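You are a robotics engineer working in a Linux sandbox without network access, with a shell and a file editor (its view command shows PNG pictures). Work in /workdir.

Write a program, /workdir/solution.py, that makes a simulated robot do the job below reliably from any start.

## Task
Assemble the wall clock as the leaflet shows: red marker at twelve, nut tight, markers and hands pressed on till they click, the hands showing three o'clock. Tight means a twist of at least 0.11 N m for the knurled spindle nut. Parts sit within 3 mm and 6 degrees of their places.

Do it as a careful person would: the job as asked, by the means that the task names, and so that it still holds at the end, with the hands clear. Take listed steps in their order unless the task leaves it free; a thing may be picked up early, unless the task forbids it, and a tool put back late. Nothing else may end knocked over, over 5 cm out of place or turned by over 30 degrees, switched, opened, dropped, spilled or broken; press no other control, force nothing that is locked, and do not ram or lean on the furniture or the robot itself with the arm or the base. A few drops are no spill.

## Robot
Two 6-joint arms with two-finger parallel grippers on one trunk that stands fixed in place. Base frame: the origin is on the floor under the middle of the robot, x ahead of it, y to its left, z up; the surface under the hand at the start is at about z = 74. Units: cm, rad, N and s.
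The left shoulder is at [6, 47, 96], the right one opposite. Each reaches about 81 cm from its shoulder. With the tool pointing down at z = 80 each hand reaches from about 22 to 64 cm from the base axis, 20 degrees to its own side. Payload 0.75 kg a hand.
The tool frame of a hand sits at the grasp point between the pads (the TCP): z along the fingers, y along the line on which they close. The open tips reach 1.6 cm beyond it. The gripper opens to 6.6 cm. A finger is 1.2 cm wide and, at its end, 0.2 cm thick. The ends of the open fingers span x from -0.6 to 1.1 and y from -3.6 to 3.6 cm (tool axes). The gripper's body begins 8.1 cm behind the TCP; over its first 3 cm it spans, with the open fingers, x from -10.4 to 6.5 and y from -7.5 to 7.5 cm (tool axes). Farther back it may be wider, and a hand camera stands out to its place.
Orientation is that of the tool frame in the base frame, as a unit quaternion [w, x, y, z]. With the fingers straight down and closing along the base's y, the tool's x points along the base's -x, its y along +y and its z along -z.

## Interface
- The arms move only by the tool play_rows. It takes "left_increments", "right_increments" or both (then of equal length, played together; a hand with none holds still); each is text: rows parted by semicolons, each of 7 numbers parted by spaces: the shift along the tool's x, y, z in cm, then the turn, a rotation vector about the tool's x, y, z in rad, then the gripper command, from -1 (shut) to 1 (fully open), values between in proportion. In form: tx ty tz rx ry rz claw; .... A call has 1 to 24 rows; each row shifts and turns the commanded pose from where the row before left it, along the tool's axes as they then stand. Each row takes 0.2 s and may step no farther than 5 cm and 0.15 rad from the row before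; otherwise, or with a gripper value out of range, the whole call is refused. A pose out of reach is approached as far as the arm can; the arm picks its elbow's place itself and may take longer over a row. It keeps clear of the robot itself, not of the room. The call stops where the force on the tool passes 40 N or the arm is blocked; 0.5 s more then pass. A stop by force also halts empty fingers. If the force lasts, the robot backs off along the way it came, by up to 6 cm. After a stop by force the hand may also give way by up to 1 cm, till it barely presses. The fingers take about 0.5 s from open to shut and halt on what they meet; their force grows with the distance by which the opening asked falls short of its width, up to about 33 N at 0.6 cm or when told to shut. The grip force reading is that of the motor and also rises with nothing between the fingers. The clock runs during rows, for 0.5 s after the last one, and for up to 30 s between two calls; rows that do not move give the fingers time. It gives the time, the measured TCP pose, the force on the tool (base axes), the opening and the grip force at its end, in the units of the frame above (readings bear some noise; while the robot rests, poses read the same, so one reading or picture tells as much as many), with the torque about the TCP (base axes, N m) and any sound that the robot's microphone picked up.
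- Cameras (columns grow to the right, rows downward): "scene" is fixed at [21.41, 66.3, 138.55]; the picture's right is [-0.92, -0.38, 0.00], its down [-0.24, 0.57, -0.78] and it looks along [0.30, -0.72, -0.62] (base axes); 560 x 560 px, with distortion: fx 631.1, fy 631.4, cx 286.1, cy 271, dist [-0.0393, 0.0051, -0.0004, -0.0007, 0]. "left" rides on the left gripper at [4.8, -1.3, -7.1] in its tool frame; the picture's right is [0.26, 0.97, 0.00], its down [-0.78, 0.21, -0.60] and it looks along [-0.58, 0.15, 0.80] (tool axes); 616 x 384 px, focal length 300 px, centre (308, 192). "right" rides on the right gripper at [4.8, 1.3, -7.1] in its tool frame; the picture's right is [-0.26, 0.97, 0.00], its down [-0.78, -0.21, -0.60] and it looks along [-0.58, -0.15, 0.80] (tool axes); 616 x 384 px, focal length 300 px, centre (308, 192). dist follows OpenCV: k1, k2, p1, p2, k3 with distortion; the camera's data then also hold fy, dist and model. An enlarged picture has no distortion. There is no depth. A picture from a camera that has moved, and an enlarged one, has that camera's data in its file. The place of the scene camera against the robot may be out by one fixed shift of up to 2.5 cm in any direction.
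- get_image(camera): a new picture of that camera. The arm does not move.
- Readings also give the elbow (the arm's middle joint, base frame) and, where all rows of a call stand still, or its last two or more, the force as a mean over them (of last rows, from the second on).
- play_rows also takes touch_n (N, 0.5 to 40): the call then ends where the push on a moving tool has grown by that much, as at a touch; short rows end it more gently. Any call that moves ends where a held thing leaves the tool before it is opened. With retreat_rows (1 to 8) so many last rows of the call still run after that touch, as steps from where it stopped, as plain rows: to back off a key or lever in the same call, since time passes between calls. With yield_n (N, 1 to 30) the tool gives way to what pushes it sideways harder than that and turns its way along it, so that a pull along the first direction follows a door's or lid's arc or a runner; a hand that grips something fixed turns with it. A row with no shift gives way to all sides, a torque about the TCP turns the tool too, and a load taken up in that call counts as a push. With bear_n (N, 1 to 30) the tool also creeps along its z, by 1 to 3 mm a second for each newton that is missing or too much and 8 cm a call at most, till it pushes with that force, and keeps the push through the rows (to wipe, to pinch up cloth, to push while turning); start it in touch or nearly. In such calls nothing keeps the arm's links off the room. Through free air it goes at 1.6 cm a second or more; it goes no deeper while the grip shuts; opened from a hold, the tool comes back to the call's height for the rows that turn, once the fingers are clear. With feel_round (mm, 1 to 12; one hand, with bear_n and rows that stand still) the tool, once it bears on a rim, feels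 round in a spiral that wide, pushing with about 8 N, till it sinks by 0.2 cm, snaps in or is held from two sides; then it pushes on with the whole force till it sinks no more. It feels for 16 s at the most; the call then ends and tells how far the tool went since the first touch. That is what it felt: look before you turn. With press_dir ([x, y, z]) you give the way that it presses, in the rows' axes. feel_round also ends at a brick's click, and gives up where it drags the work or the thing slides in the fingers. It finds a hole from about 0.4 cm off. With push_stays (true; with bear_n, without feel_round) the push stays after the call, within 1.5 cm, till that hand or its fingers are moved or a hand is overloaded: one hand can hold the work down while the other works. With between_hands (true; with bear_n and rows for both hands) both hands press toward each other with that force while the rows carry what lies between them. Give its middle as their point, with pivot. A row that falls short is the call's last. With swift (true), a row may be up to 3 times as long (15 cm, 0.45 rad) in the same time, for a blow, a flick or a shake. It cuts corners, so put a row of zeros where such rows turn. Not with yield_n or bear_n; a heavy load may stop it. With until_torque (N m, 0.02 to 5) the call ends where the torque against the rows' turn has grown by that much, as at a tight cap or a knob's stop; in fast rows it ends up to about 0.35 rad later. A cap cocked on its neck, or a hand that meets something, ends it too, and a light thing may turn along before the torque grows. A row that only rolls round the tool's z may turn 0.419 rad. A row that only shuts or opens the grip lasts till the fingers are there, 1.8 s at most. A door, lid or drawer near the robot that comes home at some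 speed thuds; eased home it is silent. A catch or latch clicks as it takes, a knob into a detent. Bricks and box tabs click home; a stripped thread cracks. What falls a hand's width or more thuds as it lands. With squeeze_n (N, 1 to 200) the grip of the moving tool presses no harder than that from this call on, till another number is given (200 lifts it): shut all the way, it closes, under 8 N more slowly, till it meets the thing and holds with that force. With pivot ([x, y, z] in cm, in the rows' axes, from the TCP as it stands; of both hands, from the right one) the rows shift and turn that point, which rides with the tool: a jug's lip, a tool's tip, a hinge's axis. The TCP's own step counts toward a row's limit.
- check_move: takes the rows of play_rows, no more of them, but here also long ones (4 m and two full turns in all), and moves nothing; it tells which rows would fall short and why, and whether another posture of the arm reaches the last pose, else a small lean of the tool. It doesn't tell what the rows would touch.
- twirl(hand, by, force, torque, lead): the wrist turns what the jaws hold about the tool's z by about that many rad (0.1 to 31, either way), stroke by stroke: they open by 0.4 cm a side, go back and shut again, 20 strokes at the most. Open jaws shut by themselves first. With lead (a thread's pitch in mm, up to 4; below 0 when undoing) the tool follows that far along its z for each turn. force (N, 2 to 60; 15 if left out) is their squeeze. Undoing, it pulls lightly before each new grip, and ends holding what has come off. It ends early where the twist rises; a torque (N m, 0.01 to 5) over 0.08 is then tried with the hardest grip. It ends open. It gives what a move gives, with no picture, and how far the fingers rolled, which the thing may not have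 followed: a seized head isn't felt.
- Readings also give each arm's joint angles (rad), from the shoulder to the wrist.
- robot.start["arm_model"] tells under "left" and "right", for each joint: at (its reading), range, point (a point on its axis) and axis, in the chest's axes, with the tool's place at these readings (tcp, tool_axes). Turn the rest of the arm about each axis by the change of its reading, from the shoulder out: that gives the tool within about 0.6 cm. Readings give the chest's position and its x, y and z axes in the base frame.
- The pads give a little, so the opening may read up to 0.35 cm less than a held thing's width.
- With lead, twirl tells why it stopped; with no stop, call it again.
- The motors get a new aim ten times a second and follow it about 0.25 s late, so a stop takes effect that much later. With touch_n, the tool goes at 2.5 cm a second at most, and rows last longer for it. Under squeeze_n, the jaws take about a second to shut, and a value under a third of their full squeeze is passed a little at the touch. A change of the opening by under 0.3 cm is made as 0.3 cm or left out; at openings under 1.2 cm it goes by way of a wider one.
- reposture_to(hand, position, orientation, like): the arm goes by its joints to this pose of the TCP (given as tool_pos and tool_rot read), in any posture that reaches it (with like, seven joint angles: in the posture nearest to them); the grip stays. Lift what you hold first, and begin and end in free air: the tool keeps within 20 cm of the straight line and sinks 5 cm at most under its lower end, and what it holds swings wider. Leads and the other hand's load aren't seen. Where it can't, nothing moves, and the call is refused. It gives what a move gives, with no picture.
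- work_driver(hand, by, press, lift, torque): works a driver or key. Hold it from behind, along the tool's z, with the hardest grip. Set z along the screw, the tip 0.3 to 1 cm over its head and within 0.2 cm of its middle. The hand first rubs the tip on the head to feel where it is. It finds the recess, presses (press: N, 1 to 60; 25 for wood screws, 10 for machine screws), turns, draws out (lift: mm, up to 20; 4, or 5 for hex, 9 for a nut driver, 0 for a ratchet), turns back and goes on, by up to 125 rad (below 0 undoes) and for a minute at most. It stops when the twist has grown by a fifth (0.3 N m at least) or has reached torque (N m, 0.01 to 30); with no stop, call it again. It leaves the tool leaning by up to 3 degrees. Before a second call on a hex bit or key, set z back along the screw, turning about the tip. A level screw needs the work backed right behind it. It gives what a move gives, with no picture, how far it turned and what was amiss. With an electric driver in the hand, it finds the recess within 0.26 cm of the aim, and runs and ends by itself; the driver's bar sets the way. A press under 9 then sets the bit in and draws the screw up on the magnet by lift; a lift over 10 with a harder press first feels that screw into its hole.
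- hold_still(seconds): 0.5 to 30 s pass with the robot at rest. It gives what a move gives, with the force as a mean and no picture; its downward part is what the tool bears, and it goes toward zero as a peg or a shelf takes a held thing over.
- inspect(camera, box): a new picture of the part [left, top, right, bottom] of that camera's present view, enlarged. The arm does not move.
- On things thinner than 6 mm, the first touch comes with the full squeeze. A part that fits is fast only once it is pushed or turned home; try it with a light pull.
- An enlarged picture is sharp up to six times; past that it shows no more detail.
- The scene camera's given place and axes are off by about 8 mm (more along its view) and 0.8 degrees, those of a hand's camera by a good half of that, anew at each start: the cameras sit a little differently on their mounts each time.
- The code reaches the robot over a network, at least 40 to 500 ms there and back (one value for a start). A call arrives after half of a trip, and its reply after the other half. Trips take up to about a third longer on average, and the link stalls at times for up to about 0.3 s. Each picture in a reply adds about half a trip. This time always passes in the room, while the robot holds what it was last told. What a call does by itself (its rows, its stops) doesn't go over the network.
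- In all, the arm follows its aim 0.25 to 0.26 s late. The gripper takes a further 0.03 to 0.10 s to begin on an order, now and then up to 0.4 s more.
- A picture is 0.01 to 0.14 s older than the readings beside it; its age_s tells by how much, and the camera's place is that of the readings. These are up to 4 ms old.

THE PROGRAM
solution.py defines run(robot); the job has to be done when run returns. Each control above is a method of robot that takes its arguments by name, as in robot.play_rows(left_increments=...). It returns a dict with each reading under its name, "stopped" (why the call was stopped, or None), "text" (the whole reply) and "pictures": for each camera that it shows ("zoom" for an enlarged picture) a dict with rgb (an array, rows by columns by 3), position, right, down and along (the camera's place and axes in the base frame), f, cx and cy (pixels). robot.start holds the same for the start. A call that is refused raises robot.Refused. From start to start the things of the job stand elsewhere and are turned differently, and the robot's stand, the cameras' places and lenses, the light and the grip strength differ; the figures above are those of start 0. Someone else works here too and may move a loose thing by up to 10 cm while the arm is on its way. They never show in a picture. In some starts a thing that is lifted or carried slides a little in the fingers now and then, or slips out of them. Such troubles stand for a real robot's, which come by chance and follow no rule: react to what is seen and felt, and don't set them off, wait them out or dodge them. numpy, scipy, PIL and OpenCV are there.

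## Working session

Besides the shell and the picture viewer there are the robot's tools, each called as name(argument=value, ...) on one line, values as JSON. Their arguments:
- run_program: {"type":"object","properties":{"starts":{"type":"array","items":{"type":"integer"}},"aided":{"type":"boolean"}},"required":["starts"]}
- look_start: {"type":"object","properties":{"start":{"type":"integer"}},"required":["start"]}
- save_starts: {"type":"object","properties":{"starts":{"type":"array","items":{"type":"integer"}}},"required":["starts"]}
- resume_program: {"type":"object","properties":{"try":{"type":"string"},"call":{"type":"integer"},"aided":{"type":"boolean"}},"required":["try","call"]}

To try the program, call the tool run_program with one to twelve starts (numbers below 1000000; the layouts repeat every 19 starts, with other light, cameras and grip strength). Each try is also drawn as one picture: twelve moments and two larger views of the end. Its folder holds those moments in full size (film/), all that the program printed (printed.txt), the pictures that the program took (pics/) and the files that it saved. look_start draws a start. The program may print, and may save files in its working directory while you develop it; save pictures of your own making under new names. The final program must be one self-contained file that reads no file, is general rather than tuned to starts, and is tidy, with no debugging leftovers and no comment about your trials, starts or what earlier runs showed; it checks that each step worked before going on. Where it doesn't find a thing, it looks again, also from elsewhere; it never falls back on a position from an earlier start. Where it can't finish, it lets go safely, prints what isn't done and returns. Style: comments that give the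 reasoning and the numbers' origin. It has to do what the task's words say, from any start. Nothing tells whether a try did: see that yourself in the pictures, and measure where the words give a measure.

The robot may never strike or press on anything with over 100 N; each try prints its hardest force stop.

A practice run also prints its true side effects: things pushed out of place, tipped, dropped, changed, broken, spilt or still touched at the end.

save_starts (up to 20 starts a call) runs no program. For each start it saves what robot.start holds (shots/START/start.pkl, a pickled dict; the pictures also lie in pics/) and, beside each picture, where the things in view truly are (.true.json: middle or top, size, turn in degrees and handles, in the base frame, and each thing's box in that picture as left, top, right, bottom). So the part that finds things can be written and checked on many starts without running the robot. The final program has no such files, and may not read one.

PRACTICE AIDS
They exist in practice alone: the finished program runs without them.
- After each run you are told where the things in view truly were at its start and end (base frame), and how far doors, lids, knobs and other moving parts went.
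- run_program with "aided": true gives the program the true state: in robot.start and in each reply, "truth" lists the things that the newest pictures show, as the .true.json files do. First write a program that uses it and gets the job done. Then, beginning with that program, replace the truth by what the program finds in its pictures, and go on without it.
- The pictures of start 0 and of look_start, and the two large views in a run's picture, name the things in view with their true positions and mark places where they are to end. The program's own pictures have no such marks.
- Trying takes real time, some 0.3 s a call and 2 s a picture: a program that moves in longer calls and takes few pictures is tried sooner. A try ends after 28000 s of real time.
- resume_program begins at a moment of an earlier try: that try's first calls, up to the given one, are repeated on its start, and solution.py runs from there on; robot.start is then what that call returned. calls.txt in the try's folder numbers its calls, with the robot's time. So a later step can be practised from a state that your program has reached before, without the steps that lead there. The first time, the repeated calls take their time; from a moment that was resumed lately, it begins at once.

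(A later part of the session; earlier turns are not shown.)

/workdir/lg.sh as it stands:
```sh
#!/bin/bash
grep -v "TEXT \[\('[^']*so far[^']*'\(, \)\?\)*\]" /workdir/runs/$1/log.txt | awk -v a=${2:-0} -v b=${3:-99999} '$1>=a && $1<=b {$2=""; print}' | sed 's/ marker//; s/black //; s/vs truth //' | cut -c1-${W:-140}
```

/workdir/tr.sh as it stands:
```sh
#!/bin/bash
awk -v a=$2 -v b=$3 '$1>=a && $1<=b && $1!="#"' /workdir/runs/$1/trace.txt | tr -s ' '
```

run_program(starts=[92,66,80,83,72,79,82], aided=true)

```text
start 92: the program ran to its end; ended at 1374 s after 1052 calls; force stops 1, the hardest at 40 N; side effects: none; picture: runs/049_start92/film.png
truly, at the start (base frame, cm): terrazzo clock dial middle [39.4, -0.5, 77.9], turned 8.0 degrees; centre rosette middle [61.5, 15.1, 76.3], turned -90.0 degrees; round hour marker middle [44.8, 13.6, 75.7], turned -133.0 degrees; round hour marker middle [45.3, 32.0, 75.7], turned 143.0 degrees; yellow square hour marker middle [54.1, 28.6, 75.8], turned 112.0 degrees; round hour marker middle [51.0, 17.6, 76.6], turned -90.0 degrees; round hour marker middle [51.0, 22.8, 76.6], turned -90.0 degrees; green square hour marker middle [50.7, -19.4, 76.6], turned -90.0 degrees; round hour marker middle [36.2, -19.5, 75.7], turned 150.0 degrees; round hour marker middle [39.1, -25.1, 75.7], turned 80.0 degrees; blue square hour marker middle [39.9, 19.4, 75.8], turned -47.0 degrees; round hour marker middle [50.7, -24.6, 76.6], turned -90.0 degrees; round hour marker middle [53.6, -32.4, 75.7], turned -73.0 degrees; red square hour marker middle [39.6, -29.1, 75.8], turned -101.0 degrees; knurled spindle nut middle [61.5, 23.6, 76.4], turned -90.0 degrees; short hour hand middle [62.1, -15.2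, 76.3], turned -55.0 degrees
truly, at the end (base frame, cm): terrazzo clock dial middle [39.2, -0.5, 77.9], turned 8.0 degrees; centre rosette middle [39.3, -0.6, 77.8], turned -145.0 degrees; round hour marker middle [35.8, -8.8, 77.5], turned 100.0 degrees; round hour marker middle [30.9, 2.9, 77.4], turned 49.0 degrees; yellow square hour marker middle [48.2, 0.7, 77.8], turned 97.0 degrees; round hour marker middle [32.1, -6.0, 77.4], turned -166.0 degrees; round hour marker middle [46.4, 5.0, 77.8], turned -139.0 degrees; green square hour marker middle [40.4, -9.4, 77.6], turned -172.0 degrees; round hour marker middle [47.6, -3.9, 77.8], turned -36.0 degrees; round hour marker middle [42.7, 7.8, 77.7], turned -70.0 degrees; blue square hour marker middle [30.3, -1.7, 77.4], turned 98.0 degrees; round hour marker middle [33.8, 6.6, 77.5], turned -107.0 degrees; round hour marker middle [44.7, -7.6, 77.7], turned -46.0 degrees; red square hour marker middle [38.1, 8.4, 77.6], turned -172.0 degrees; knurled spindle nut middle [39.2, -0.5, 78.7], turned -116.0 degrees; short hour hand middle [40.7, -0.3, 79.8], turned 7.0 degrees
390 Trying again (square): it has turned in the fingers
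944 Trying again (hour hand): the fingers shut to 0.0 cm
1052 The clock is assembled and shows three o'clock.
calls 1052 robot s 1374.3 real 1430 cpu 97 rss 392

start 66: the program ran to its end; ended at 1201 s after 877 calls; force stops 0; side effects: none; picture: runs/049_start66/film.png
truly, at the start (base frame, cm): terrazzo clock dial middle [43.3, -6.3, 77.9], turned 6.0 degrees; centre rosette middle [67.3, 6.9, 76.3], turned -91.0 degrees; round hour marker middle [47.1, 8.9, 75.7], turned -71.0 degrees; round hour marker middle [47.5, 27.6, 75.7], turned 97.0 degrees; yellow square hour marker middle [62.3, 24.1, 75.8], turned 62.0 degrees; round hour marker middle [56.8, 9.5, 76.6], turned -91.0 degrees; round hour marker middle [61.8, 16.5, 75.7], turned -120.0 degrees; green square hour marker middle [56.5, -27.5, 76.6], turned -91.0 degrees; round hour marker middle [42.3, -28.8, 75.7], turned -20.0 degrees; round hour marker middle [43.1, -32.1, 75.7], turned 1.0 degrees; blue square hour marker middle [47.7, 19.0, 75.8], turned 95.0 degrees; round hour marker middle [56.5, -32.7, 76.6], turned -91.0 degrees; round hour marker middle [56.4, -37.9, 76.6], turned -91.0 degrees; red square hour marker middle [43.3, -36.1, 75.8], turned 40.0 degrees; knurled spindle nut middle [67.4, 15.4, 76.4], turned -91.0 degrees; short hour hand middle [67.9, -23.4, 76.3], turned -56.0 degrees
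truly, at the end (base frame, cm): terrazzo clock dial middle [43.0, -6.3, 77.9], turned 5.0 degrees; centre rosette middle [43.0, -6.3, 77.7], turned -66.0 degrees; round hour marker middle [34.9, -2.4, 77.3], turned 172.0 degrees; round hour marker middle [38.0, 1.1, 77.4], turned -149.0 degrees; yellow square hour marker middle [52.0, -5.6, 77.8], turned 95.0 degrees; round hour marker middle [46.9, 1.8, 77.7], turned -44.0 degrees; green square hour marker middle [43.8, -15.3, 77.6], turned -85.0 degrees; round hour marker middle [50.5, -1.2, 77.8], turned -98.0 degrees; round hour marker middle [39.2, -14.4, 77.4], turned -178.0 degrees; blue square hour marker middle [34.1, -7.0, 77.3], turned 97.0 degrees; round hour marker middle [48.2, -13.7, 77.7], turned -65.0 degrees; round hour marker middle [51.2, -10.2, 77.8], turned -21.0 degrees; red square hour marker middle [42.3, 2.7, 77.5], turned -176.0 degrees; knurled spindle nut middle [43.0, -6.3, 78.6], turned -75.0 degrees; short hour hand middle [44.5, -6.2, 79.8], turned 4.0 degrees; long minute hand middle [42.7, -3.5, 80.9], turned 5.0 degrees
210 Trying again (square): it is no longer where it was
877 The clock is assembled and shows three o'clock.
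calls 877 robot s 1201.2 real 1227 cpu 85 rss 313

start 80: the program ran to its end; ended at 1619 s after 1166 calls; force stops 1, the hardest at 40 N; side effects: none; picture: runs/049_start80/film.png
truly, at the start (base frame, cm): terrazzo clock dial middle [39.9, 1.3, 77.9], turned 100.0 degrees; centre rosette middle [62.0, 17.6, 76.3], turned -89.0 degrees; round hour marker middle [45.9, 19.9, 76.6], turned -89.0 degrees; round hour marker middle [40.1, 28.9, 75.7], turned 152.0 degrees; yellow square hour marker middle [55.1, 33.4, 75.8], turned 62.0 degrees; round hour marker middle [51.4, 19.9, 76.6], turned -89.0 degrees; round hour marker middle [56.0, 24.2, 75.7], turned -81.0 degrees; green square hour marker middle [51.9, -17.0, 76.6], turned -89.0 degrees; round hour marker middle [43.5, -14.1, 75.7], turned 11.0 degrees; round hour marker middle [38.7, -21.8, 75.7], turned -20.0 degrees; blue square hour marker middle [40.9, 24.0, 75.8], turned 46.0 degrees; round hour marker middle [52.0, -22.2, 76.6], turned -89.0 degrees; round hour marker middle [56.6, -28.2, 75.7], turned 168.0 degrees; red square hour marker middle [42.8, -24.2, 75.8], turned -171.0 degrees; knurled spindle nut middle [61.9, 26.1, 76.4], turned -89.0 degrees; short hour hand middle [63.2, -12.7, 76.3], turned -54.0 degrees
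truly, at the end (base frame, cm): terrazzo clock dial middle [39.9, 1.3, 77.9], turned 100.0 degrees; centre rosette middle [39.9, 1.3, 77.8], turned -37.0 degrees; round hour marker middle [36.8, -7.1, 77.5], turned -54.0 degrees; round hour marker middle [43.0, 9.7, 77.7], turned -174.0 degrees; yellow square hour marker middle [38.4, 10.2, 77.6], turned -170.0 degrees; round hour marker middle [46.8, 7.0, 77.8], turned -35.0 degrees; round hour marker middle [31.4, 4.4, 77.4], turned -8.0 degrees; green square hour marker middle [48.7, 2.8, 77.8], turned -82.0 degrees; round hour marker middle [45.6, -5.6, 77.7], turned -157.0 degrees; round hour marker middle [33.0, -4.4, 77.4], turned -71.0 degrees; blue square hour marker middle [41.4, -7.6, 77.6], turned 10.0 degrees; round hour marker middle [48.3, -1.8, 77.8], turned -108.0 degrees; round hour marker middle [34.1, 8.2, 77.4], turned 169.0 degrees; red square hour marker middle [31.0, -0.2, 77.4], turned -81.0 degrees; knurled spindle nut middle [39.9, 1.3, 78.7], turned -102.0 degrees; short hour hand middle [39.6, 2.8, 79.7], turned 99.0 degrees
783 Trying again (nut): the left arm was held back (stopped in row 5 (left hand): the held thing left the tool; the commanded pose is now the measured one)
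784 Trying again (nut): it slipped out of the fingers
823 Trying again (nut): it slipped out of the fingers
1021 Trying again (hour hand): it has turned in the fingers
1070 Trying again (hour hand): it can't be fitted as it is held
1166 The clock is assembled and shows three o'clock.
calls 1166 robot s 1618.7 real 1606 cpu 108 rss 331

start 83: the program ran to its end; ended at 1311 s after 994 calls; force stops 0; side effects: none; picture: runs/049_start83/film.png
truly, at the start (base frame, cm): terrazzo clock dial middle [48.1, -11.5, 78.0], turned 83.0 degrees; centre rosette middle [66.8, 8.6, 76.3], turned -89.0 degrees; round hour marker middle [49.7, 6.2, 75.7], turned 41.0 degrees; round hour marker middle [44.0, 23.0, 75.7], turned -141.0 degrees; yellow square hour marker middle [56.4, 28.0, 75.8], turned 8.0 degrees; round hour marker middle [56.2, 6.4, 75.7], turned 28.0 degrees; round hour marker middle [59.9, 15.5, 75.7], turned -19.0 degrees; green square hour marker middle [56.8, -26.0, 76.6], turned -89.0 degrees; round hour marker middle [44.1, -26.4, 75.7], turned -47.0 degrees; round hour marker middle [47.9, -31.5, 75.7], turned -90.0 degrees; blue square hour marker middle [43.7, 18.1, 75.8], turned 86.0 degrees; round hour marker middle [56.8, -31.2, 76.6], turned -89.0 degrees; round hour marker middle [61.1, -36.4, 75.7], turned -17.0 degrees; red square hour marker middle [51.4, -36.5, 76.6], turned -89.0 degrees; knurled spindle nut middle [66.7, 17.1, 76.4], turned -89.0 degrees; short hour hand middle [68.1, -21.7, 76.3], turned -54.0 degrees
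truly, at the end (base frame, cm): terrazzo clock dial middle [48.1, -11.4, 78.0], turned 83.0 degrees; centre rosette middle [48.2, -11.5, 77.9], turned -88.0 degrees; yellow square hour marker middle [49.2, -2.5, 77.7], turned 173.0 degrees; round hour marker middle [42.7, -18.6, 77.7], turned -166.0 degrees; round hour marker middle [39.8, -14.9, 77.7], turned -76.0 degrees; green square hour marker middle [57.0, -12.6, 77.7], turned 172.0 degrees; round hour marker middle [53.5, -4.3, 77.7], turned 116.0 degrees; round hour marker middle [51.6, -19.7, 77.7], turned -168.0 degrees; blue square hour marker middle [47.0, -20.4, 77.7], turned 171.0 degrees; round hour marker middle [55.3, -16.9, 77.7], turned -52.0 degrees; round hour marker middle [56.4, -7.9, 77.7], turned -63.0 degrees; knurled spindle nut middle [48.1, -11.4, 78.8], turned -78.0 degrees; short hour hand middle [48.3, -9.9, 79.9], turned 83.0 degrees; long minute hand middle [45.3, -11.1, 81.0], turned 83.0 degrees
701 Trying again (round): it has turned in the fingers
994 The clock is assembled and shows three o'clock.
calls 994 robot s 1311.1 real 1321 cpu 105 rss 386

start 72: the program ran to its end; ended at 1193 s after 963 calls; force stops 0; side effects: none; picture: runs/049_start72/film.png
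truly, at the start (base frame, cm): terrazzo clock dial middle [47.1, -2.5, 78.0], turned 169.0 degrees; centre rosette middle [66.8, 13.0, 76.3], turned -89.0 degrees; round hour marker middle [45.4, 16.5, 75.7], turned -169.0 degrees; round hour marker middle [52.2, 33.7, 75.7], turned -135.0 degrees; yellow square hour marker middle [59.3, 24.4, 75.8], turned -124.0 degrees; round hour marker middle [56.3, 15.4, 76.6], turned -89.0 degrees; round hour marker middle [56.2, 20.6, 76.6], turned -89.0 degrees; green square hour marker middle [56.6, -21.6, 76.6], turned -89.0 degrees; round hour marker middle [46.7, -24.1, 75.7], turned 133.0 degrees; round hour marker middle [43.1, -26.5, 75.7], turned -172.0 degrees; blue square hour marker middle [41.3, 21.4, 75.8], turned 59.0 degrees; round hour marker middle [56.6, -26.8, 76.6], turned -89.0 degrees; round hour marker middle [59.4, -35.1, 75.7], turned -79.0 degrees; red square hour marker middle [47.9, -28.5, 75.8], turned -103.0 degrees; knurled spindle nut middle [66.7, 21.5, 76.4], turned -89.0 degrees; short hour hand middle [67.9, -17.2, 76.3], turned -54.0 degrees
truly, at the end (base frame, cm): terrazzo clock dial middle [47.1, -2.5, 78.0], turned 169.0 degrees; centre rosette middle [47.2, -2.4, 77.9], turned 48.0 degrees; round hour marker middle [41.2, -9.3, 77.7], turned -169.0 degrees; round hour marker middle [53.0, 4.3, 77.7], turned 82.0 degrees; yellow square hour marker middle [38.3, -0.8, 77.7], turned 81.0 degrees; round hour marker middle [44.2, 6.0, 77.7], turned -107.0 degrees; round hour marker middle [38.6, -5.4, 77.7], turned -132.0 degrees; green square hour marker middle [48.8, 6.3, 77.7], turned -101.0 degrees; round hour marker middle [55.6, 0.4, 77.7], turned -44.0 degrees; round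 hour marker middle [53.9, -8.4, 77.7], turned -75.0 degrees; blue square hour marker middle [55.9, -4.2, 77.7], turned -102.0 degrees; round hour marker middle [40.3, 3.4, 77.7], turned -18.0 degrees; round hour marker middle [50.0, -11.0, 77.7], turned -53.0 degrees; red square hour marker middle [45.4, -11.3, 77.7], turned -101.0 degrees; knurled spindle nut middle [47.1, -2.5, 78.8], turned -176.0 degrees; short hour hand middle [45.6, -2.2, 79.9], turned 170.0 degrees
963 The clock is assembled and shows three o'clock.
calls 963 robot s 1192.5 real 1287 cpu 90 rss 313

start 79: the program ran to its end; ended at 1155 s after 884 calls; force stops 0; side effects: none; picture: runs/049_start79/film.png
truly, at the start (base frame, cm): terrazzo clock dial middle [50.5, -12.4, 78.0], turned -90.0 degrees; centre rosette middle [66.5, 8.6, 76.3], turned -90.0 degrees; round hour marker middle [44.7, 9.1, 75.7], turned 24.0 degrees; round hour marker middle [43.7, 23.9, 75.7], turned 71.0 degrees; yellow square hour marker middle [55.1, 25.2, 75.8], turned -115.0 degrees; round hour marker middle [56.0, 11.1, 76.6], turned -90.0 degrees; round hour marker middle [56.0, 16.3, 76.6], turned -90.0 degrees; green square hour marker middle [56.0, -25.9, 76.6], turned -90.0 degrees; round hour marker middle [42.8, -28.6, 75.7], turned 104.0 degrees; round hour marker middle [37.4, -34.6, 74.8], turned 28.0 degrees; blue square hour marker middle [41.6, 17.4, 75.8], turned 86.0 degrees; round hour marker middle [56.1, -31.1, 76.6], turned -90.0 degrees; round hour marker middle [56.1, -36.3, 76.6], turned -90.0 degrees; red square hour marker middle [50.6, -36.3, 76.6], turned -90.0 degrees; knurled spindle nut middle [66.5, 17.1, 76.4], turned -90.0 degrees; short hour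 hand middle [67.4, -21.6, 76.3], turned -55.0 degrees
truly, at the end (base frame, cm): terrazzo clock dial middle [50.5, -12.4, 78.0], turned -90.0 degrees; centre rosette middle [50.5, -12.3, 77.9], turned -54.0 degrees; round hour marker middle [42.7, -16.9, 77.7], turned -168.0 degrees; round hour marker middle [46.0, -20.2, 77.7], turned 152.0 degrees; yellow square hour marker middle [50.5, -21.4, 77.7], turned -91.0 degrees; round hour marker middle [55.0, -4.6, 77.7], turned 179.0 degrees; round hour marker middle [58.3, -7.9, 77.7], turned -159.0 degrees; green square hour marker middle [41.5, -12.4, 77.7], turned -91.0 degrees; round hour marker middle [46.0, -4.6, 77.7], turned 147.0 degrees; round hour marker middle [58.3, -16.9, 77.7], turned 143.0 degrees; blue square hour marker middle [50.5, -3.4, 77.7], turned 90.0 degrees; round hour marker middle [55.0, -20.2, 77.7], turned -87.0 degrees; round hour marker middle [42.7, -7.9, 77.7], turned -40.0 degrees; red square hour marker middle [59.5, -12.4, 77.7], turned 180.0 degrees; knurled spindle nut middle [50.5, -12.4, 78.8], turned -80.0 degrees; short hour hand middle [50.5, -13.9, 79.9], turned -89.0 degrees
884 The clock is assembled and shows three o'clock.
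calls 884 robot s 1154.6 real 1187 cpu 77 rss 306

start 82: the program ran to its end; ended at 1395 s after 981 calls; force stops 0; side effects: none; picture: runs/049_start82/film.png
truly, at the start (base frame, cm): terrazzo clock dial middle [44.9, 1.4, 78.0], turned 2.0 degrees; centre rosette middle [61.6, 13.9, 76.3], turned -90.0 degrees; round hour marker middle [45.6, 16.3, 76.6], turned -90.0 degrees; round hour marker middle [47.7, 31.3, 75.7], turned -98.0 degrees; yellow square hour marker middle [53.1, 30.1, 75.8], turned 153.0 degrees; round hour marker middle [51.1, 16.3, 76.6], turned -90.0 degrees; round hour marker middle [55.4, 24.5, 75.7], turned -34.0 degrees; green square hour marker middle [51.2, -17.2, 75.8], turned 176.0 degrees; round hour marker middle [38.6, -17.7, 75.7], turned 143.0 degrees; round hour marker middle [41.9, -21.2, 75.7], turned 143.0 degrees; blue square hour marker middle [38.6, 20.6, 75.8], turned 150.0 degrees; round hour marker middle [51.2, -25.9, 76.6], turned -90.0 degrees; round hour marker middle [54.6, -30.5, 75.7], turned -15.0 degrees; red square hour marker middle [45.7, -31.1, 76.6], turned -90.0 degrees; knurled spindle nut middle [61.6, 22.4, 76.4], turned -90.0 degrees; short hour hand middle [62.6, -16.4, 76.3], turned -55.0 degrees
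truly, at the end (base frame, cm): terrazzo clock dial middle [44.9, 1.5, 78.0], turned 2.0 degrees; centre rosette middle [44.9, 1.5, 77.9], turned 111.0 degrees; round hour marker middle [52.5, 6.2, 77.7], turned -43.0 degrees; round hour marker middle [40.6, -6.5, 77.7], turned -141.0 degrees; yellow square hour marker middle [53.9, 1.7, 77.7], turned 92.0 degrees; round hour marker middle [37.2, -3.3, 77.7], turned -148.0 degrees; round hour marker middle [49.2, 9.4, 77.7], turned 87.0 degrees; green square hour marker middle [45.2, -7.5, 77.7], turned -87.0 degrees; round hour marker middle [40.2, 9.1, 77.7], turned -152.0 degrees; round hour marker middle [49.6, -6.2, 77.7], turned -62.0 degrees; blue square hour marker middle [35.9, 1.2, 77.7], turned -178.0 degrees; round hour marker middle [37.0, 5.7, 77.7], turned -91.0 degrees; round hour marker middle [52.8, -2.8, 77.7], turned -82.0 degrees; red square hour marker middle [44.6, 10.5, 77.7], turned 2.0 degrees; knurled spindle nut middle [44.9, 1.5, 78.8], turned -119.0 degrees; short hour hand middle [46.4, 1.4, 79.9], turned -1.0 degrees
981 The clock is assembled and shows three o'clock.
calls 981 robot s 1394.7 real 1389 cpu 100 rss 392
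```

```bash
cd /workdir; ./lg.sh 049_start92 925 1000 | cut -c1-200; ./tr.sh 049_start92 930 946 | cut -c1-200
```

```text
931  screw True calls 97
936  gauge [0.08 2.98] [-1 -3 -5] tilt 0/1
936  FIT hour hand try 1
936  move hour hand right from [ 60.9 -14.4 75.8] tilt 0 hold -29
939  see True moved 0 -1 0 1.00 [-4 -6 -5] tilt 0/0
943  down True [-0.3 -0.9 1. ] F -6 -2 2 calls 4 q2 1.01
944  !! Trying again (hour hand): the fingers shut to 0.0 cm
946  search [ 61.05 -14.35 76.36] ['hour hand']
961  searched None 3 views
961  hour hand [ 61.1 -14.2 75.8] [-2 -4 -5] tilt 0/0
961  FIT hour hand try 2
961  move hour hand right from [ 61.1 -14.2 75.8] tilt 0 hold -29
965  see True moved -2 -2 0 1.00 [-5 -7 -5] tilt 0/0
976  down True [ 0.6 0.1 -0.9] F -3 -2 2 calls 11 q2 1.08
982  inhand True [-0.1 0.4 1. ] [-0.9 -1.3 -0.3] 0.98 w 1.25
996  enter [-1.1 -1. 3.7] F 1 1 5 pushes 4 calls 14 q2 1.30 q4 0.90 tilt 28 hour 6
998  inhand True [-0. -0. -0.4] [ 0.9 1.1 -0.3] 0.96 w 1.25
 930 r open_to cmd 0 0 0 | mv -1 0 -2 | dqc 0 0 0 0 0 | lag 0 14 -2 -3 2 11 | F -8 -10 2 q2 0.92 z 77.84 w 3.23 tq 0.03 
 931 r lift cmd 4 7 67 | mv 0 1 40 | dqc 0 -105 -27 3 65 | lag 2 -24 -19 -6 12 10 | F -1 -1 -5 q2 0.90 z 81.82 w 3.23 tq -0.00 
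 932 r open_to cmd 0 0 0 | mv 0 0 2 | dqc 0 0 0 0 0 | lag 0 -24 -14 1 6 7 | F 0 -2 -5 q2 0.90 z 82.01 w 6.60 tq 0.02 
 934 r follow cmd 2 -9 27 | mv 1 -6 32 | dqc -37 -53 10 74 43 | lag -3 -10 -18 0 10 3 | F 4 6 2 q2 0.91 z 85.34 w 6.60 tq 0.03 
 937 r open_to cmd 0 0 0 | mv -1 0 -1 | dqc 0 0 0 0 0 | lag -3 -11 -18 0 10 0 | F 2 2 2 q2 0.91 z 85.27 w 2.21 tq -0.04 
 938 r follow cmd 220 -137 -57 | mv 218 -136 -52 | dqc -487 103 100 375 -515 | lag -3 5 -31 -6 18 11 | F 3 2 3 q2 1.01 z 79.87 w 2.21 tq 0.01 
 940 r follow cmd 5 0 -5 | mv 3 1 -9 | dqc -2 18 -12 6 -18 | lag -4 -7 -16 1 -1 4 | F -13 -6 1 q2 1.00 z 78.95 w 2.21 tq -0.03 
 941 r follow cmd 0 -2 -17 | mv 2 -1 -13 | dqc 0 26 7 1 -28 | lag -5 -5 -10 4 -2 -1 | F -4 -2 2 q2 1.00 z 77.61 w 2.21 tq 0.02 
 942 r follow cmd -1 -1 -9 | mv -1 -1 -11 | dqc 0 15 2 3 -8 | lag -3 -8 -8 1 -3 3 | F -6 -3 2 q2 1.00 z 76.55 w 2.21 tq 0.05 
 943 r follow cmd 0 1 -5 | mv 0 0 -4 | dqc 0 9 1 10 -10 | lag -2 -7 -6 7 -9 -6 | F -6 -2 2 q2 1.01 z 76.12 w 2.21 tq 0.04 
 944 r open_to cmd 0 0 0 | mv 1 0 2 | dqc 0 0 0 0 0 | lag -1 -5 -2 6 -13 -7 | F -12 -4 7 q2 1.01 z 76.36 w 0.00 tq 0.01 
 945 r open_to cmd 0 0 0 | mv 0 0 -2 | dqc 0 0 0 0 0 | lag -1 -11 2 7 -16 -7 | F -5 -2 2 q2 1.01 z 76.13 w 2.21 tq -0.01 
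 946 r lift cmd 2 2 60 | mv -1 -1 29 | dqc 1 -98 -9 -32 67 | lag 1 -56 -8 -1 1 2 | F 6 3 -4 q2 1.00 z 79.00 w 2.21 tq -0.01 
```

```bash
cd /workdir; ./lg.sh 049_start80 765 860 | cut -c1-200; echo ...; ./lg.sh 049_start80 985 1125 | cut -c1-200
```

```text
766  enter [ 0.8 -0.5 0.7] F -1 -1 11 pushes 1 calls 21 q2 1.31 q4 0.82 tilt 22 hour 0
773  gauge [ 0.04 -1.48] [0 3 0] tilt 1/2
773  FIT brass nut try 1
773  move brass nut left from [61.8 26.6 76.2] tilt 0 hold 20
776  see True moved 0 0 0 1.00 [0 6 -2] tilt 0/0
780  down True [-0.6 -0.8 -0.6] F -4 2 2 calls 4 q2 1.22
783  TEXT ['stopped in row 5 (left hand): the held thing left the tool; the commanded pose is now the measured one']
783  !! Trying again (nut): the left arm was held back (stopped in row 5 (left hand): the held thing left the tool; the commanded pose is no
784  !! Trying again (nut): it slipped out of the fingers
786  search [53.26 12.37 86.47] ['brass nut']
814  searched None 7 views
814  brass nut [58.2 19.1 75.2] [1 4 -2] tilt 0/0
814  FIT brass nut try 2
814  move brass nut left from [58.2 19.1 75.2] tilt 0 hold 20
817  see True moved 0 0 0 0.99 [1 5 -2] tilt 0/0
821  down True [ 0.2 -0.7 0.6] F -7 3 4 calls 4 q2 1.24
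823  TEXT ['stopped in row 6 (left hand): the held thing left the tool; the commanded pose is now the measured one']
823  !! Trying again (nut): it slipped out of the fingers
825  search [58.08 19.07 77.77] ['brass nut']
829  dial True 0 -2 -1 [-0.3 0.5 -0. ]
...
1002  screw True calls 102
1007  gauge [ 0.1 -3.74] [2 4 -1] tilt 1/2
1007  FIT hour hand try 1
1007  move hour hand right from [ 62.6 -10.9 76.2] tilt 0 hold -45 stopover [ 60.2 -27.3 74.8] tilt 0
1011  see True moved 0 2 0 0.85 [3 7 -1] tilt 0/0
1016  down True [ 0.2 -0.1 -0.8] F -6 -3 4 calls 5 q2 1.02
1021  inhand True [-0.6 0.2 -3.3] [20.6 -1.5 18.7] 0.97 w 1.3
1021  !! Trying again (hour hand): it has turned in the fingers
1024  inhand True [ 0. 0.1 -0.2] [0.3 0.4 0.5] 0.97 w 1.3
1032  FIT hour hand try 2
1032  move hour hand right from [ 61. -26.7 75.2] tilt 0 hold 29
1035  see True moved 2 -2 0 0.89 [4 3 -1] tilt 0/0
1044  down True [-0.2 -0.2 1.3] F -2 -2 6 calls 9 q2 1.09
1051  inhand True [ 1.1 -0.3 -3.7] [-3.1 -1.7 0.2] 0.91 w 1.28
1059  enter [-0.2 1. 3.7] F -3 -1 5 pushes 0 calls 8 q2 1.18 q4 0.93 tilt 27 hour 9
1061  inhand True [ 0.6 0.4 -1.8] [-6.9 24.5 6.6] 0.68 w 1.28
1066  inhand True [0.1 0.3 0.1] [ 3.4 -3.3 -4.8] 0.60 w 1.28
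1070  inhand True [ 0.6 0.5 -0.1] [-0.5 23.4 2.4] 0.61 w 1.28
1070  !! Trying again (hour hand): it can't be fitted as it is held
1073  inhand True [ 0.3 0.1 -0.5] [-0.2 -0.1 0.4] 0.56 w 1.28
1080  search None []
1080  searched None 0 views
1080  FIT hour hand try 3
1080  move hour hand right from [54.4 -9.8 75.2] tilt 0 hold 29
1083  see True moved 0 -1 0 0.93 [3 4 -1] tilt 0/0
1087  down True [-0. -0.1 0.7] F -3 -2 4 calls 4 q2 1.03
1093  inhand True [-1.6 -0.3 -2.9] [ -6.8 -7.5 -13.2] 0.84 w 1.28
1097  inhand True [ 0.6 -0.1 -1. ] [1.7 2.1 0. ] 0.92 w 1.28
1112  enter [0.3 0.7 3.9] F -2 -1 2 pushes 0 calls 15 q2 1.28 q4 0.77 tilt 24 hour 10
1114  inhand True [ 0.2 0.1 -0.5] [-1. 0.5 0.5] 0.76 w 1.28
1117  HEARD ['heard: snap']
1118  press True [22] sank 3.0
1124  gauge [ 0.01 -1.23] [0 4 -1] tilt 1/2
1124  FIT teal minute hand try 1
1124  move teal minute hand right from [ 62.8 -22.5 76.4] tilt 0 hold -45
```

```bash
cd /workdir; cat dev/src/60_cell.py; cat dev/show.py
```

```text
# --------------------------------------------------------------------------
# Getting about, and getting to know the arms
# --------------------------------------------------------------------------

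TABLE = 74.0
# The work board with its two racks, in the board's frame: z up from its top,
# x away from the robot. Some parts wait on posts.
BOARD, BOARD_HALF = 0.9, (17.1, 40.25)
RACK, RACK_HALF, RACK_PLACES = 1.5, (4.8, 7.5), ((-4.8, 24.0), (-4.8, -23.45))
POST = 1.0
# The robot stands on a platform, 8 cm high and ending at x = 14.5. By
# check_move it lets the gripper come no nearer to that than 4 cm.
PLATFORM = slab(pose([-35.5, 0, TABLE + 8 + 4]), 50 + 4, 100)
# A wall runs along the table's right end, 59 to 70 cm from the robot's middle.
WALL = slab(pose([0, -57, 0]) @ turn(0, -90), 500, 500)


class Cell:
    """The arms and all that is known of the things round them."""

    def __init__(self, robot):
        self.robot = robot
        self.arms = [Arm(robot, "left"), Arm(robot, "right")]
        self.level = TABLE + BOARD
        self.dial = self.board = None
        self.lost_at = None       # where a part was last known to be, till it has been searched for
        self.posts, self.random = [], np.random.default_rng(0)
        # In the order of the leaflet's steps.
        self.parts = ([Part("square", colour) for colour in SQUARE_HOURS] + [Part("round", "black") for _ in range(8)]
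                      + [Part("rosette", "orange"), Part("nut", "brass"),
                         Part("hour hand", "black"), Part("minute hand", "teal")])

    def supports(self):
        """All that a part may rest on."""
        return ([slab(pose(UP * (self.level - BOARD)), 500, 500), slab(self.board, *BOARD_HALF),
                 slab(self.dial.pose, 0, 0, DIAL_RADIUS)]
                + [slab(self.board @ pose([*place, RACK]), *RACK_HALF) for place in RACK_PLACES])

    def obstacles(self, without=()):
        if self.board is None:
            return [WALL, slab(pose(UP * (self.level + 9)), 500, 500)]
        leaflet = slab(self.board @ pose([BOARD_HALF[0] + 2, 0, 0]) @ turn(1, -72), 30, 60)
        return (self.supports() + [PLATFORM, WALL, leaflet, slab(self.dial.pose @ pose(UP * SPINDLE), 0, 0, 0.3)]
                + [bounds(apply(self.board, post)) for post in self.posts]
                + [s for part in self.parts if part not in without and part.pose is not None for s in part.slabs()])

    def recognise(self, part, view, point, slack=RESTING):
        """The score and pose of a part that may rest in any way where the view shows `point`."""
        levels = {"table": self.level - BOARD, "board": self.level, "post": self.level + POST,
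                  "rack": self.level + RACK, "dial": self.dial.pose[2, 3]}
        view.screens = self.supports()[2:]
        poses = part.resting(view, view.project(point), levels, self.supports())
        return part.recognise(view, poses, self.supports(), slack)

    def see(self, part, view):
        """Take a part's pose afresh from a close view; False if that doesn't show it there."""
        view.screens = self.supports()[2:]
        score, T = part.recognise(view, [part.pose @ turn(2, yaw) for yaw in (0, -8, 8)], self.supports())
        # It may have rolled or fallen, or be on another level than it seemed from afar.
        for slack, margin in ((RESTING, 0.05), (LEANING, 0.15)):
            if score + margin < 1:
                other, there = self.recognise(part, view, part.middle(), slack)
                if other > max(score + margin, SURE):
                    score, T = other, there
        if score > LIKELY:
            # If it seems sunk into the floor, it is that much nearer.
            sunk = ground(part.middle(T), self.supports(), -1) - apply(T, part.pieces[0])[:, 2].min()
            sight = view.camera[:3, 3] - part.middle(T)
            part.pose = shifted(T, max(sunk, 0) * sight / sight[2])
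        return score > LIKELY

    def travel(self, arm, grip, load=np.zeros((0, 3))):
        """Take the hand to a pose in free air, in an arc as high as need be."""
        for other in self.arms:
            if other is not arm and not other.parked:
                self.park(other)
        self.arc(arm, arm.joints(grip), load)

    def arc(self, arm, goal, load=np.zeros((0, 3))):
        hull, slabs = np.vstack([BODY, finger_skin(arm.width), load]), self.obstacles()

        def room(q):
            return clearance(apply(arm.grip(q), hull), slabs)

        def lifted(q, lift):
            return q - np.clip(q[1] - JOINT_LOW[1] + 0.08, 0, lift) * SHOULDER

        for _ in range(2):
            arm.anchor()
            start, arm.parked = arm.command(), False
            # The arm cuts corners and sags, so on the way it needs more room than at rest.
            needed = 3.0 if np.abs(goal - start).max() > 0.3 else min(2.0, room(start), room(goal)) - 0.3
            for lift in np.arange(0, 0.6, 0.05):
                if min(map(room, np.linspace(lifted(start, lift), lifted(goal, lift), 14))) > needed:
                    break
            # Always arrive from above: the shoulder then hangs only about 0.008 rad low.
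            stops = [start, lifted(start, lift), lifted(goal, lift + 1.2 * STICKING), goal - 0.008 * SHOULDER]
            arm.swing(stops if lift else stops[1:])
            if not arm.astray():
                break
        arm.sag = np.clip(-arm.lag()[1], 0.005, 0.014)

    def park(self, arm):
        self.arc(arm, arm.joints(pose([36, arm.sign * 40, self.level + 24]) @ pointing(0)))
        arm.parked = True

    def viewpoints(self, arm, point, distances, tilts, above=10.0, room=2.0):
        """Poses in reach and in the clear from which the camera faces `point`, the nearest first."""
        hull, slabs = np.vstack([BODY, finger_skin(FULL_WIDTH)]), self.obstacles()
        grips = np.array([arm.facing(point, distance, yaw, tilt, above)
                          for distance in distances for tilt in tilts for yaw in range(0, 360, 20)])
        return sorted((grip for grip in grips[arm.spare(grips) > 0] if clearance(apply(grip, hull), slabs) > room),
                      key=lambda grip: norm(arm.joints(grip) - arm.posture()))

    def move_board(self, T):
        for part in self.parts:
            if part.pose is not None and part.place is None:
                part.pose = T @ inv(self.board) @ part.pose
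        self.board = T

    def follow_dial(self, view, least=20):
        """Take the dial's pose from this view, if it shows it; what is fitted goes along."""
        T = self.dial.locate(view, least)
        if T is None:
            return False
        for part in self.parts:
            if part.place is not None:
                part.pose = T @ part.place
        self.dial.pose = T
        return True

    def refind_dial(self, arm, load=np.zeros((0, 3))):
        """Look for the dial from higher up, and then 10 cm to each side."""
        for x, y in ((0, 0), (0, 10), (0, -10), (-10, 0), (10, 0)):
            for grip in self.viewpoints(arm, self.dial.pose[:3, 3] + [x, y, 0], [27], [-25, -5], 14)[:1]:
                self.travel(arm, grip, load)
                if self.follow_dial(arm.look()):
                    return
        raise Trouble("the dial is not to be seen")

    def find_dial(self):
        """Search the table for the ring of sockets, and map the dial from right above."""
        face = self.level + DIAL_HEIGHT
        for arm in self.arms[::-1]:
            for x, y in ((44, 0), (44, -14), (44, 14), (32, 0), (56, 0), (44, -28), (44, 28)):
                middle = np.array([x, y, face])
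                for attempt in range(4):
                    grips = self.viewpoints(arm, middle, [36], [-25], 12)
                    if not grips:
                        break
                    self.travel(arm, grips[min(attempt // 2 * 2, len(grips) - 1)])
                    view = arm.look(apply(pose(middle), drum((DIAL_RADIUS + 2, 0))) if attempt else None)
                    T, count = find_sockets(view, face)
                    if T is None:
                        break
                    middle = T[:3, 3]
                    if attempt and count >= 10:
                        with suppress(Trouble):
                            self.dial = Dial(view, T)
                            return
        raise Trouble("the dial was not found")

    def dial_sightings(self, arm, count):
        """The dial as seen from postures that differ as much as they can."""
        grips = self.viewpoints(arm, self.dial.pose[:3, 3], [20, 27, 34], [-45, -25, -5, 12, 28])
        postures = np.array([arm.joints(grip) for grip in grips])
        # The big joints have the smaller sweeps, so they count for more.
        scaled = postures * [4, 3, 2, 1.5, 1.5, 0.7]
        chosen = [0]
        while len(chosen) <= count:
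            chosen.append(norm(scaled[:, None] - scaled[chosen], axis=2).min(1).argmax())
        left, sightings = [grips[k] for k in chosen[1:]], []
        while left:
            left.sort(key=lambda grip: np.abs(arm.joints(grip) - arm.posture()).max())
            with suppress(Trouble):
                self.travel(arm, left.pop(0))
                view = arm.look(apply(self.dial.pose, drum((DIAL_RADIUS + 2, 0))))
                T = self.dial.locate(view)
                if T is not None:
                    sightings.append((view.posture, inv(view.camera) @ T))
        return sightings

    def calibrate(self):
        """Find the errors of both arms' readings, those that make the dial stand still; False if none do."""
        sightings = [self.dial_sightings(arm, 12) for arm in self.arms]
        if min(map(len, sightings)) < 8:
            return False
        spread = np.r_[[0.03] * 6, [0.5] * 3, [0.5] * 3, [0.03] * 3]

        def misses(x):
            dial = inv(self.dial.pose @ twist(x[30:]))
            # A sighting is good to about 0.4 mm and 0.1 degree.
            return np.concatenate(
                [untwist(dial @ arm.camera(q, e) @ seen) / np.repeat([0.04, rad(0.1)], 3)
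                 for arm, e, own in zip(self.arms, x[:30].reshape(2, 15), sightings) for q, seen in own]
                + [x[:30] / np.tile(spread, 2)])

        fit = least_squares(misses, np.zeros(36), x_scale="jac")
        fit = least_squares(misses, fit.x, x_scale="jac", loss="soft_l1", f_scale=2)
        # More than two stray sightings mean that the dial was moved meanwhile.
        if (norm(fit.fun[:-30].reshape(-1, 6), axis=1) > 10).sum() > 2:
            return False
        self.dial.pose = self.dial.pose @ twist(fit.x[30:])
        for arm, errors in zip(self.arms, fit.x[:30].reshape(2, 15)):
            arm.errors = errors
        self.level = self.dial.pose[2, 3] - DIAL_HEIGHT
        return True

    def prepare(self):
        """Get to know the fingers, the dial and the arms."""
        for arm in self.arms:
            # The black fingers show best over a bare part of the table.
            for x, y in ((28, 38), (26, 28), (32, 44), (28, 18)):
                self.travel(arm, arm.facing([x, arm.sign * y, TABLE], 24, 0, -20))
                if arm.find_fingers():
                    break
            else:
                raise Trouble(f"the {arm.side} fingers were not made out")
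        for _ in range(3):
            self.find_dial()
            if self.calibrate():
                return
        raise Trouble("the arms could not be calibrated")
import sys,pickle; sys.path.insert(0,'/workdir/dev')
from probe import *
def sheet(ims,cols,out='/workdir/pics/m.png',scale=1,labels=None,gamma=0.8):
    ims=[cv2.resize((255*(np.asarray(i)[...,::-1]/255)**gamma).astype('u1'),None,fx=scale,fy=scale,interpolation=cv2.INTER_AREA) for i in ims]
    h=max(i.shape[0] for i in ims); w=max(i.shape[1] for i in ims)
    S=np.zeros((h*((len(ims)+cols-1)//cols),w*cols,3),'u1')
    for k,i in enumerate(ims):
        y,x=k//cols*h,k%cols*w; S[y:y+i.shape[0],x:x+i.shape[1]]=i
        cv2.putText(S,str(labels[k] if labels else k),(x+3,y+14),0,0.5,(0,0,255),1)
    cv2.imwrite(out,S)
def draw(v,pieces,T,col=(255,0,0),im=None,step=5):
    im=v.rgb.copy() if im is None else im
    for u in outline(v,pieces,T,step)[1]: cv2.circle(im,tuple(np.round(u).astype(int)),1,col,-1)
    return im
def grid(v,plane,half,px=480):
    sc=px/2/half; im,_=v.flat(plane,half,sc); im=im.copy(); ov=im.copy()
    for k in np.arange(-np.floor(half*2)/2,half,0.5):
        p=int(round((k+half)*sc)); col=(255,0,0) if abs(k-round(k))<.01 else (0,255,255)
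        cv2.line(ov,(p,0),(p,px),col,1); cv2.line(ov,(0,p),(px,p),col,1)
    return cv2.addWeighted(im,0.7,ov,0.3,0)
def facing_plane(v,p):
    d=v.camera[:3,3]-p; d[2]=0; d/=norm(d); return pose(p,np.c_[np.cross(UP,d),UP,d])
def plot(series,w=620,h=300,title=''):
    im=np.full((h,w,3),255,'u1'); X=np.concatenate([s[0] for s in series]); Y=np.concatenate([s[1] for s in series])
    x0,x1,y0,y1=X.min(),X.max()+1e-9,Y.min(),Y.max()+1e-9
    f=lambda x,y:np.c_[40+(w-50)*(np.array(x)-x0)/(x1-x0),h-20-(h-40)*(np.array(y)-y0)/(y1-y0)].round().astype('i4')
    if y0<0<y1: cv2.polylines(im,[f([x0,x1],[0,0])],False,(200,200,200))
    for s,col in zip(series,[(0,0,255),(255,0,0),(0,150,0),(0,0,0),(200,0,200),(0,200,200)]*9):
        P=f(*s); cv2.polylines(im,[P],False,col,1,cv2.LINE_AA)
        for p in P: cv2.circle(im,tuple(p),2,col,-1)
    for t,p in (('%.3g'%y1,(0,28)),('%.3g'%y0,(0,h-20)),('%.3g'%x0,(40,h-4)),('%.3g'%x1,(w-45,h-4)),(title,(100,12))): cv2.putText(im,t,p,0,0.42,(0,0,0),1,cv2.LINE_AA)
    return im
def saved_view(c,f,side):
    import json; from PIL import Image
    pic=json.load(open(f[:-3]+'json')); pic['rgb']=np.array(Image.open(f).convert('RGB')); a=c.arms[side=='right']
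    q=inverse(a.shoulder,Arm.camera_of(pic)@inv(a.mount)); v=View(pic,a.camera(q),a.white)
    v.hidden=v.cover(fingers(2.4,6.7),a.grip(q),v.f/150); return v
```

```bash
cd /workdir; cat dev/src/30_view.py
```

```text
# --------------------------------------------------------------------------
# Pictures, and fitting the outline of a known shape to them
# --------------------------------------------------------------------------

class View:
    """A picture, the pose of its camera, and the pixels that the hand hides."""

    def __init__(self, picture, camera, white=1.0):
        self.rgb, self.white = picture["rgb"], white
        self.f = picture["f"]
        # The given centre counts from the picture's edge, arrays from the
        # middle of the first pixel.
        self.centre = np.array([picture["cx"], picture["cy"]]) - 0.5
        self.camera = camera
        self.hidden = np.zeros(self.rgb.shape[:2], np.uint8)
        self.screens = []         # slabs behind which an outline can't be seen
        self.maps = {}            # what has been worked out from it; some 10 MB

    def project(self, points):
        c = (np.asarray(points) - self.camera[:3, 3]) @ self.camera[:3, :3]
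        return c[..., :2] / np.maximum(c[..., 2:], 0.3) * self.f + self.centre

    def on_plane(self, uv, plane):
        """Where pixels' rays meet z = 0 of the frame `plane`, in that frame."""
        T = inv(plane) @ self.camera
        uv = (np.atleast_2d(uv) - self.centre) / self.f
        rays = np.c_[uv, np.ones(len(uv))] @ T[:3, :3].T
        return T[:3, 3] - rays * T[2, 3] / np.minimum(rays[:, 2:], -1e-3)

    def cover(self, pieces, T, margin):
        """The mask of convex pieces at pose T, grown by `margin` pixels."""
        mask = np.zeros_like(self.hidden)
        for piece in pieces:
            hull = cv2.convexHull(np.round(self.project(apply(T, piece))).astype(np.int32))
            cv2.fillConvexPoly(mask, hull, 1)
            if margin >= 1:
                cv2.polylines(mask, [hull], True, 1, int(2 * margin))
        return mask

    def shows(self, uv):
        u, v = np.round(np.atleast_2d(uv)).astype(int).T
        h, w = self.hidden.shape
        inside = (u > 1) & (v > 1) & (u < w - 2) & (v < h - 2)
        return inside & (self.hidden[v.clip(0, h - 1), u.clip(0, w - 1)] == 0)

    def flat(self, plane, half, scale, image=None):
        """The picture laid onto a square of `plane`, and where that is valid.

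        Columns follow the plane's x and rows its -y, `scale` pixels to the cm.
        """
        n = int(2 * half * scale)
        x, y = np.meshgrid(np.arange(n) / scale - half, half - np.arange(n) / scale)
        uv = self.project(apply(plane, np.dstack([x, y, 0 * x]))).astype(np.float32)
        image = self.rgb if image is None else image
        return (cv2.remap(image, uv, None, cv2.INTER_LINEAR),
                cv2.remap(1 - self.hidden, uv, None, cv2.INTER_NEAREST))

    def smooth(self):
        """The picture with the light's tint and the worst of the grain taken out."""
        if "smooth" not in self.maps:
            self.maps["smooth"] = cv2.GaussianBlur(np.float32(self.rgb / self.white), (0, 0), 0.8)
        return self.maps["smooth"]

    def likeness(self, colour):
        """Per pixel, about 1 on a thing of this colour and 0 on the board."""
        if colour not in self.maps:
            rgb = self.smooth()
            grey = rgb.mean(2)
            if colour == "black":
                # By ratio, so that an edge counts the same in shadow.
                like = -np.log((grey + 8) / np.median(grey[self.hidden == 0] + 8))
            else:
                hue, saturation = HUES[colour]
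                tint = rgb @ (np.array([2, -1, -1]) / 6 ** 0.5 + 1j * np.array([0, 1, -1]) / 2 ** 0.5)
                tint *= np.exp(-1j * rad(hue)) / (grey + 20) / saturation
                like = np.maximum(tint.real - 1.5 * np.abs(tint.imag), 0)
            self.maps[colour] = like.astype(np.float32)
        return self.maps[colour]


def outline(view, pieces, T, step=3.0):
    """Visible points of a shape's outline (its own frame), pixels and normals."""
    hulls = []
    for piece in pieces:
        uv = view.project(apply(T, piece))
        ring = cv2.convexHull(uv.astype(np.float32), returnPoints=False)[:, 0]
        side = np.roll(uv[ring], -1, 0) - uv[ring]
        length = norm(side, axis=1) + 1e-9
        hulls.append((piece[ring], uv[ring], length, side[:, ::-1] * [1, -1] / length[:, None]))
    found = []
    for k, (corners, _, length, normals) in enumerate(hulls):
        ends = np.cumsum(length)
        at = np.arange(step / 2, min(ends[-1], 4000), step)
        i = np.searchsorted(ends, at)
        share = 1 - (ends[i] - at) / length[i]
        points = corners[i] + share[:, None] * (np.roll(corners, -1, 0)[i] - corners[i])
        uv, n = view.project(apply(T, points)), normals[i]
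        keep = view.shows(uv)
        if view.screens:
            sight = np.linspace(apply(T, points), view.camera[:3, 3], 60)[1:5].reshape(-1, 3)
            keep &= signed_distance(*gaps(sight, view.screens)).min(0).reshape(4, -1).min(0) > 0
        for j, (_, other, _, out) in enumerate(hulls):
            if j != k:
                keep &= ((uv + 2 * n) @ out.T - (other * out).sum(1)).max(1) > 0
        found.append(np.c_[points, uv, n][keep])
    found = np.vstack(found)
    return found[:, :3], found[:, 3:5], found[:, 5:]


def falls(image, uv, normals, reach):
    """How far the image falls within two pixels, at each pixel within `reach` along the normals."""
    steps = np.arange(-reach - 1, reach + 2)
    at = (uv[:, None] + steps[:, None] * normals[:, None]).astype(np.float32)
    values = cv2.remap(image, at, None, cv2.INTER_LINEAR, borderMode=cv2.BORDER_REPLICATE)
    return values[:, :-2] - values[:, 2:]


def find_edges(view, colour, uv, normals, reach):
    """How far along the normals the colour ends, and how clearly (0 to 1)."""
    profile = falls(view.likeness(colour), uv, normals, reach)
    k = (profile * (1 - 0.5 * (np.arange(-reach, reach + 1) / reach) ** 2)).argmax(1)
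    each = np.arange(len(k))
    # Likeness is not linear in the light, which shifts its edges by a pixel;
    # the steepest change in the picture itself is the true place.
    steep = norm(falls(view.smooth(), uv + (k - reach)[:, None] * normals, normals, 3), axis=2)
    j = steep[:, 1:-1].argmax(1) + 1
    a, b, c = (steep[each, j + d] for d in (-1, 0, 1))
    between = np.clip((a - c) / np.minimum(2 * (a - 2 * b + c), -1e-6), -1, 1)
    return k - reach + j - 3 + between, np.clip(profile[each, k] / EDGE, 0, 1)


def outline_score(sights, colour, T):
    """The share of the outline (0 to 1) that lies on an edge of that colour."""
    hits = []
    for view, pieces in sights:
        _, uv, normals = outline(view, pieces, T)
        if len(uv):
            hits += list(np.clip(falls(view.likeness(colour), uv, normals, 2).max(1) / EDGE, 0, 1))
    # A short stretch of outline fits many things.
    return np.sum(hits) / max(len(hits), 60)


def align(view, pieces, colour, T):
    """Slide a shape, level and by up to 1 cm, to where its outline best parts the colour from its ground.

    Gives that contrast and pose; good to a millimetre, so a start for fit_outline().
    """
    _, uv, normals = outline(view, pieces, T, 10)
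    if not len(uv):
        return 0, T
    moves = box(*[np.linspace(-1, 1, 21)] * 2, [0])
    at = uv + (view.project(T[:3, 3] + moves) - view.project(T[:3, 3]))[:, None]
    band = 0.12 * view.f / norm((T - view.camera)[:3, 3]) * normals
    like = np.where(view.hidden, np.nan, view.likeness(colour))
    inner, outer = (cv2.remap(like, np.float32(at + side * band), None, cv2.INTER_NEAREST, borderValue=np.nan)
                    for side in (-1, 1))
    contrast = np.nansum(np.clip((inner - outer) / (2 * EDGE), -1, 1), axis=1) / max(len(uv), 20)
    return contrast.max(), shifted(T, moves[contrast.argmax()])


def fit_outline(sights, colour, T, slack, reaches=(10, 7, 4, 3, 2), prior=None):
    """Move a shape from pose T till its outline lies on the pictures' edges.

    `sights` are pairs of a view and the convex pieces that it shows. `slack`
    tells how far it is expected to be from `prior` (T if not given): three
    shifts in cm and three turns in degrees, about the axes of the frame that
    T is given in. Gauss-Newton, with wrong edges weighted down.
    """
    slack = np.r_[slack[:3], rad(slack[3:])] + 1e-5
    prior = T if prior is None else prior
    for reach in reaches:
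        off = np.r_[T[:3, 3] - prior[:3, 3], untwist(T @ inv(prior))[3:]]
        rows, wanted, weights = [], [], []
        for view, pieces in sights:
            points, uv, normals = outline(view, pieces, T)
            if not len(uv):
                continue
            offsets, clear = find_edges(view, colour, uv, normals, reach)
            wanted.append(offsets)
            # Neighbouring points share their errors: 40 count as independent.
            weights.append(clear ** 2 * min(1, 40 / len(uv)))
            arms = points @ T[:3, :3].T
            moves = [e + 0 * arms for e in np.eye(3)] + [np.cross(e, arms) for e in np.eye(3)]
            rows.append(np.stack([((view.project(arms + T[:3, 3] + 1e-3 * m) - uv) * normals).sum(1)
                                  for m in moves], 1) * 1e3)
        if not rows:
            break
        J, e, w = np.vstack(rows), np.concatenate(wanted), np.concatenate(weights)
        x = np.zeros(6)
        for spread in (reach, reach / 2, reach / 4, reach / 4):
            trust = w / (1 + ((e - J @ x) / spread) ** 2) ** 2
            x = np.linalg.solve((J.T * trust) @ J + np.diag(slack ** -2),
                                (J.T * trust) @ e - off / slack ** 2)
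        T = pose(T[:3, 3] + x[:3], twist(x)[:3, :3] @ T[:3, :3])
    return T
```

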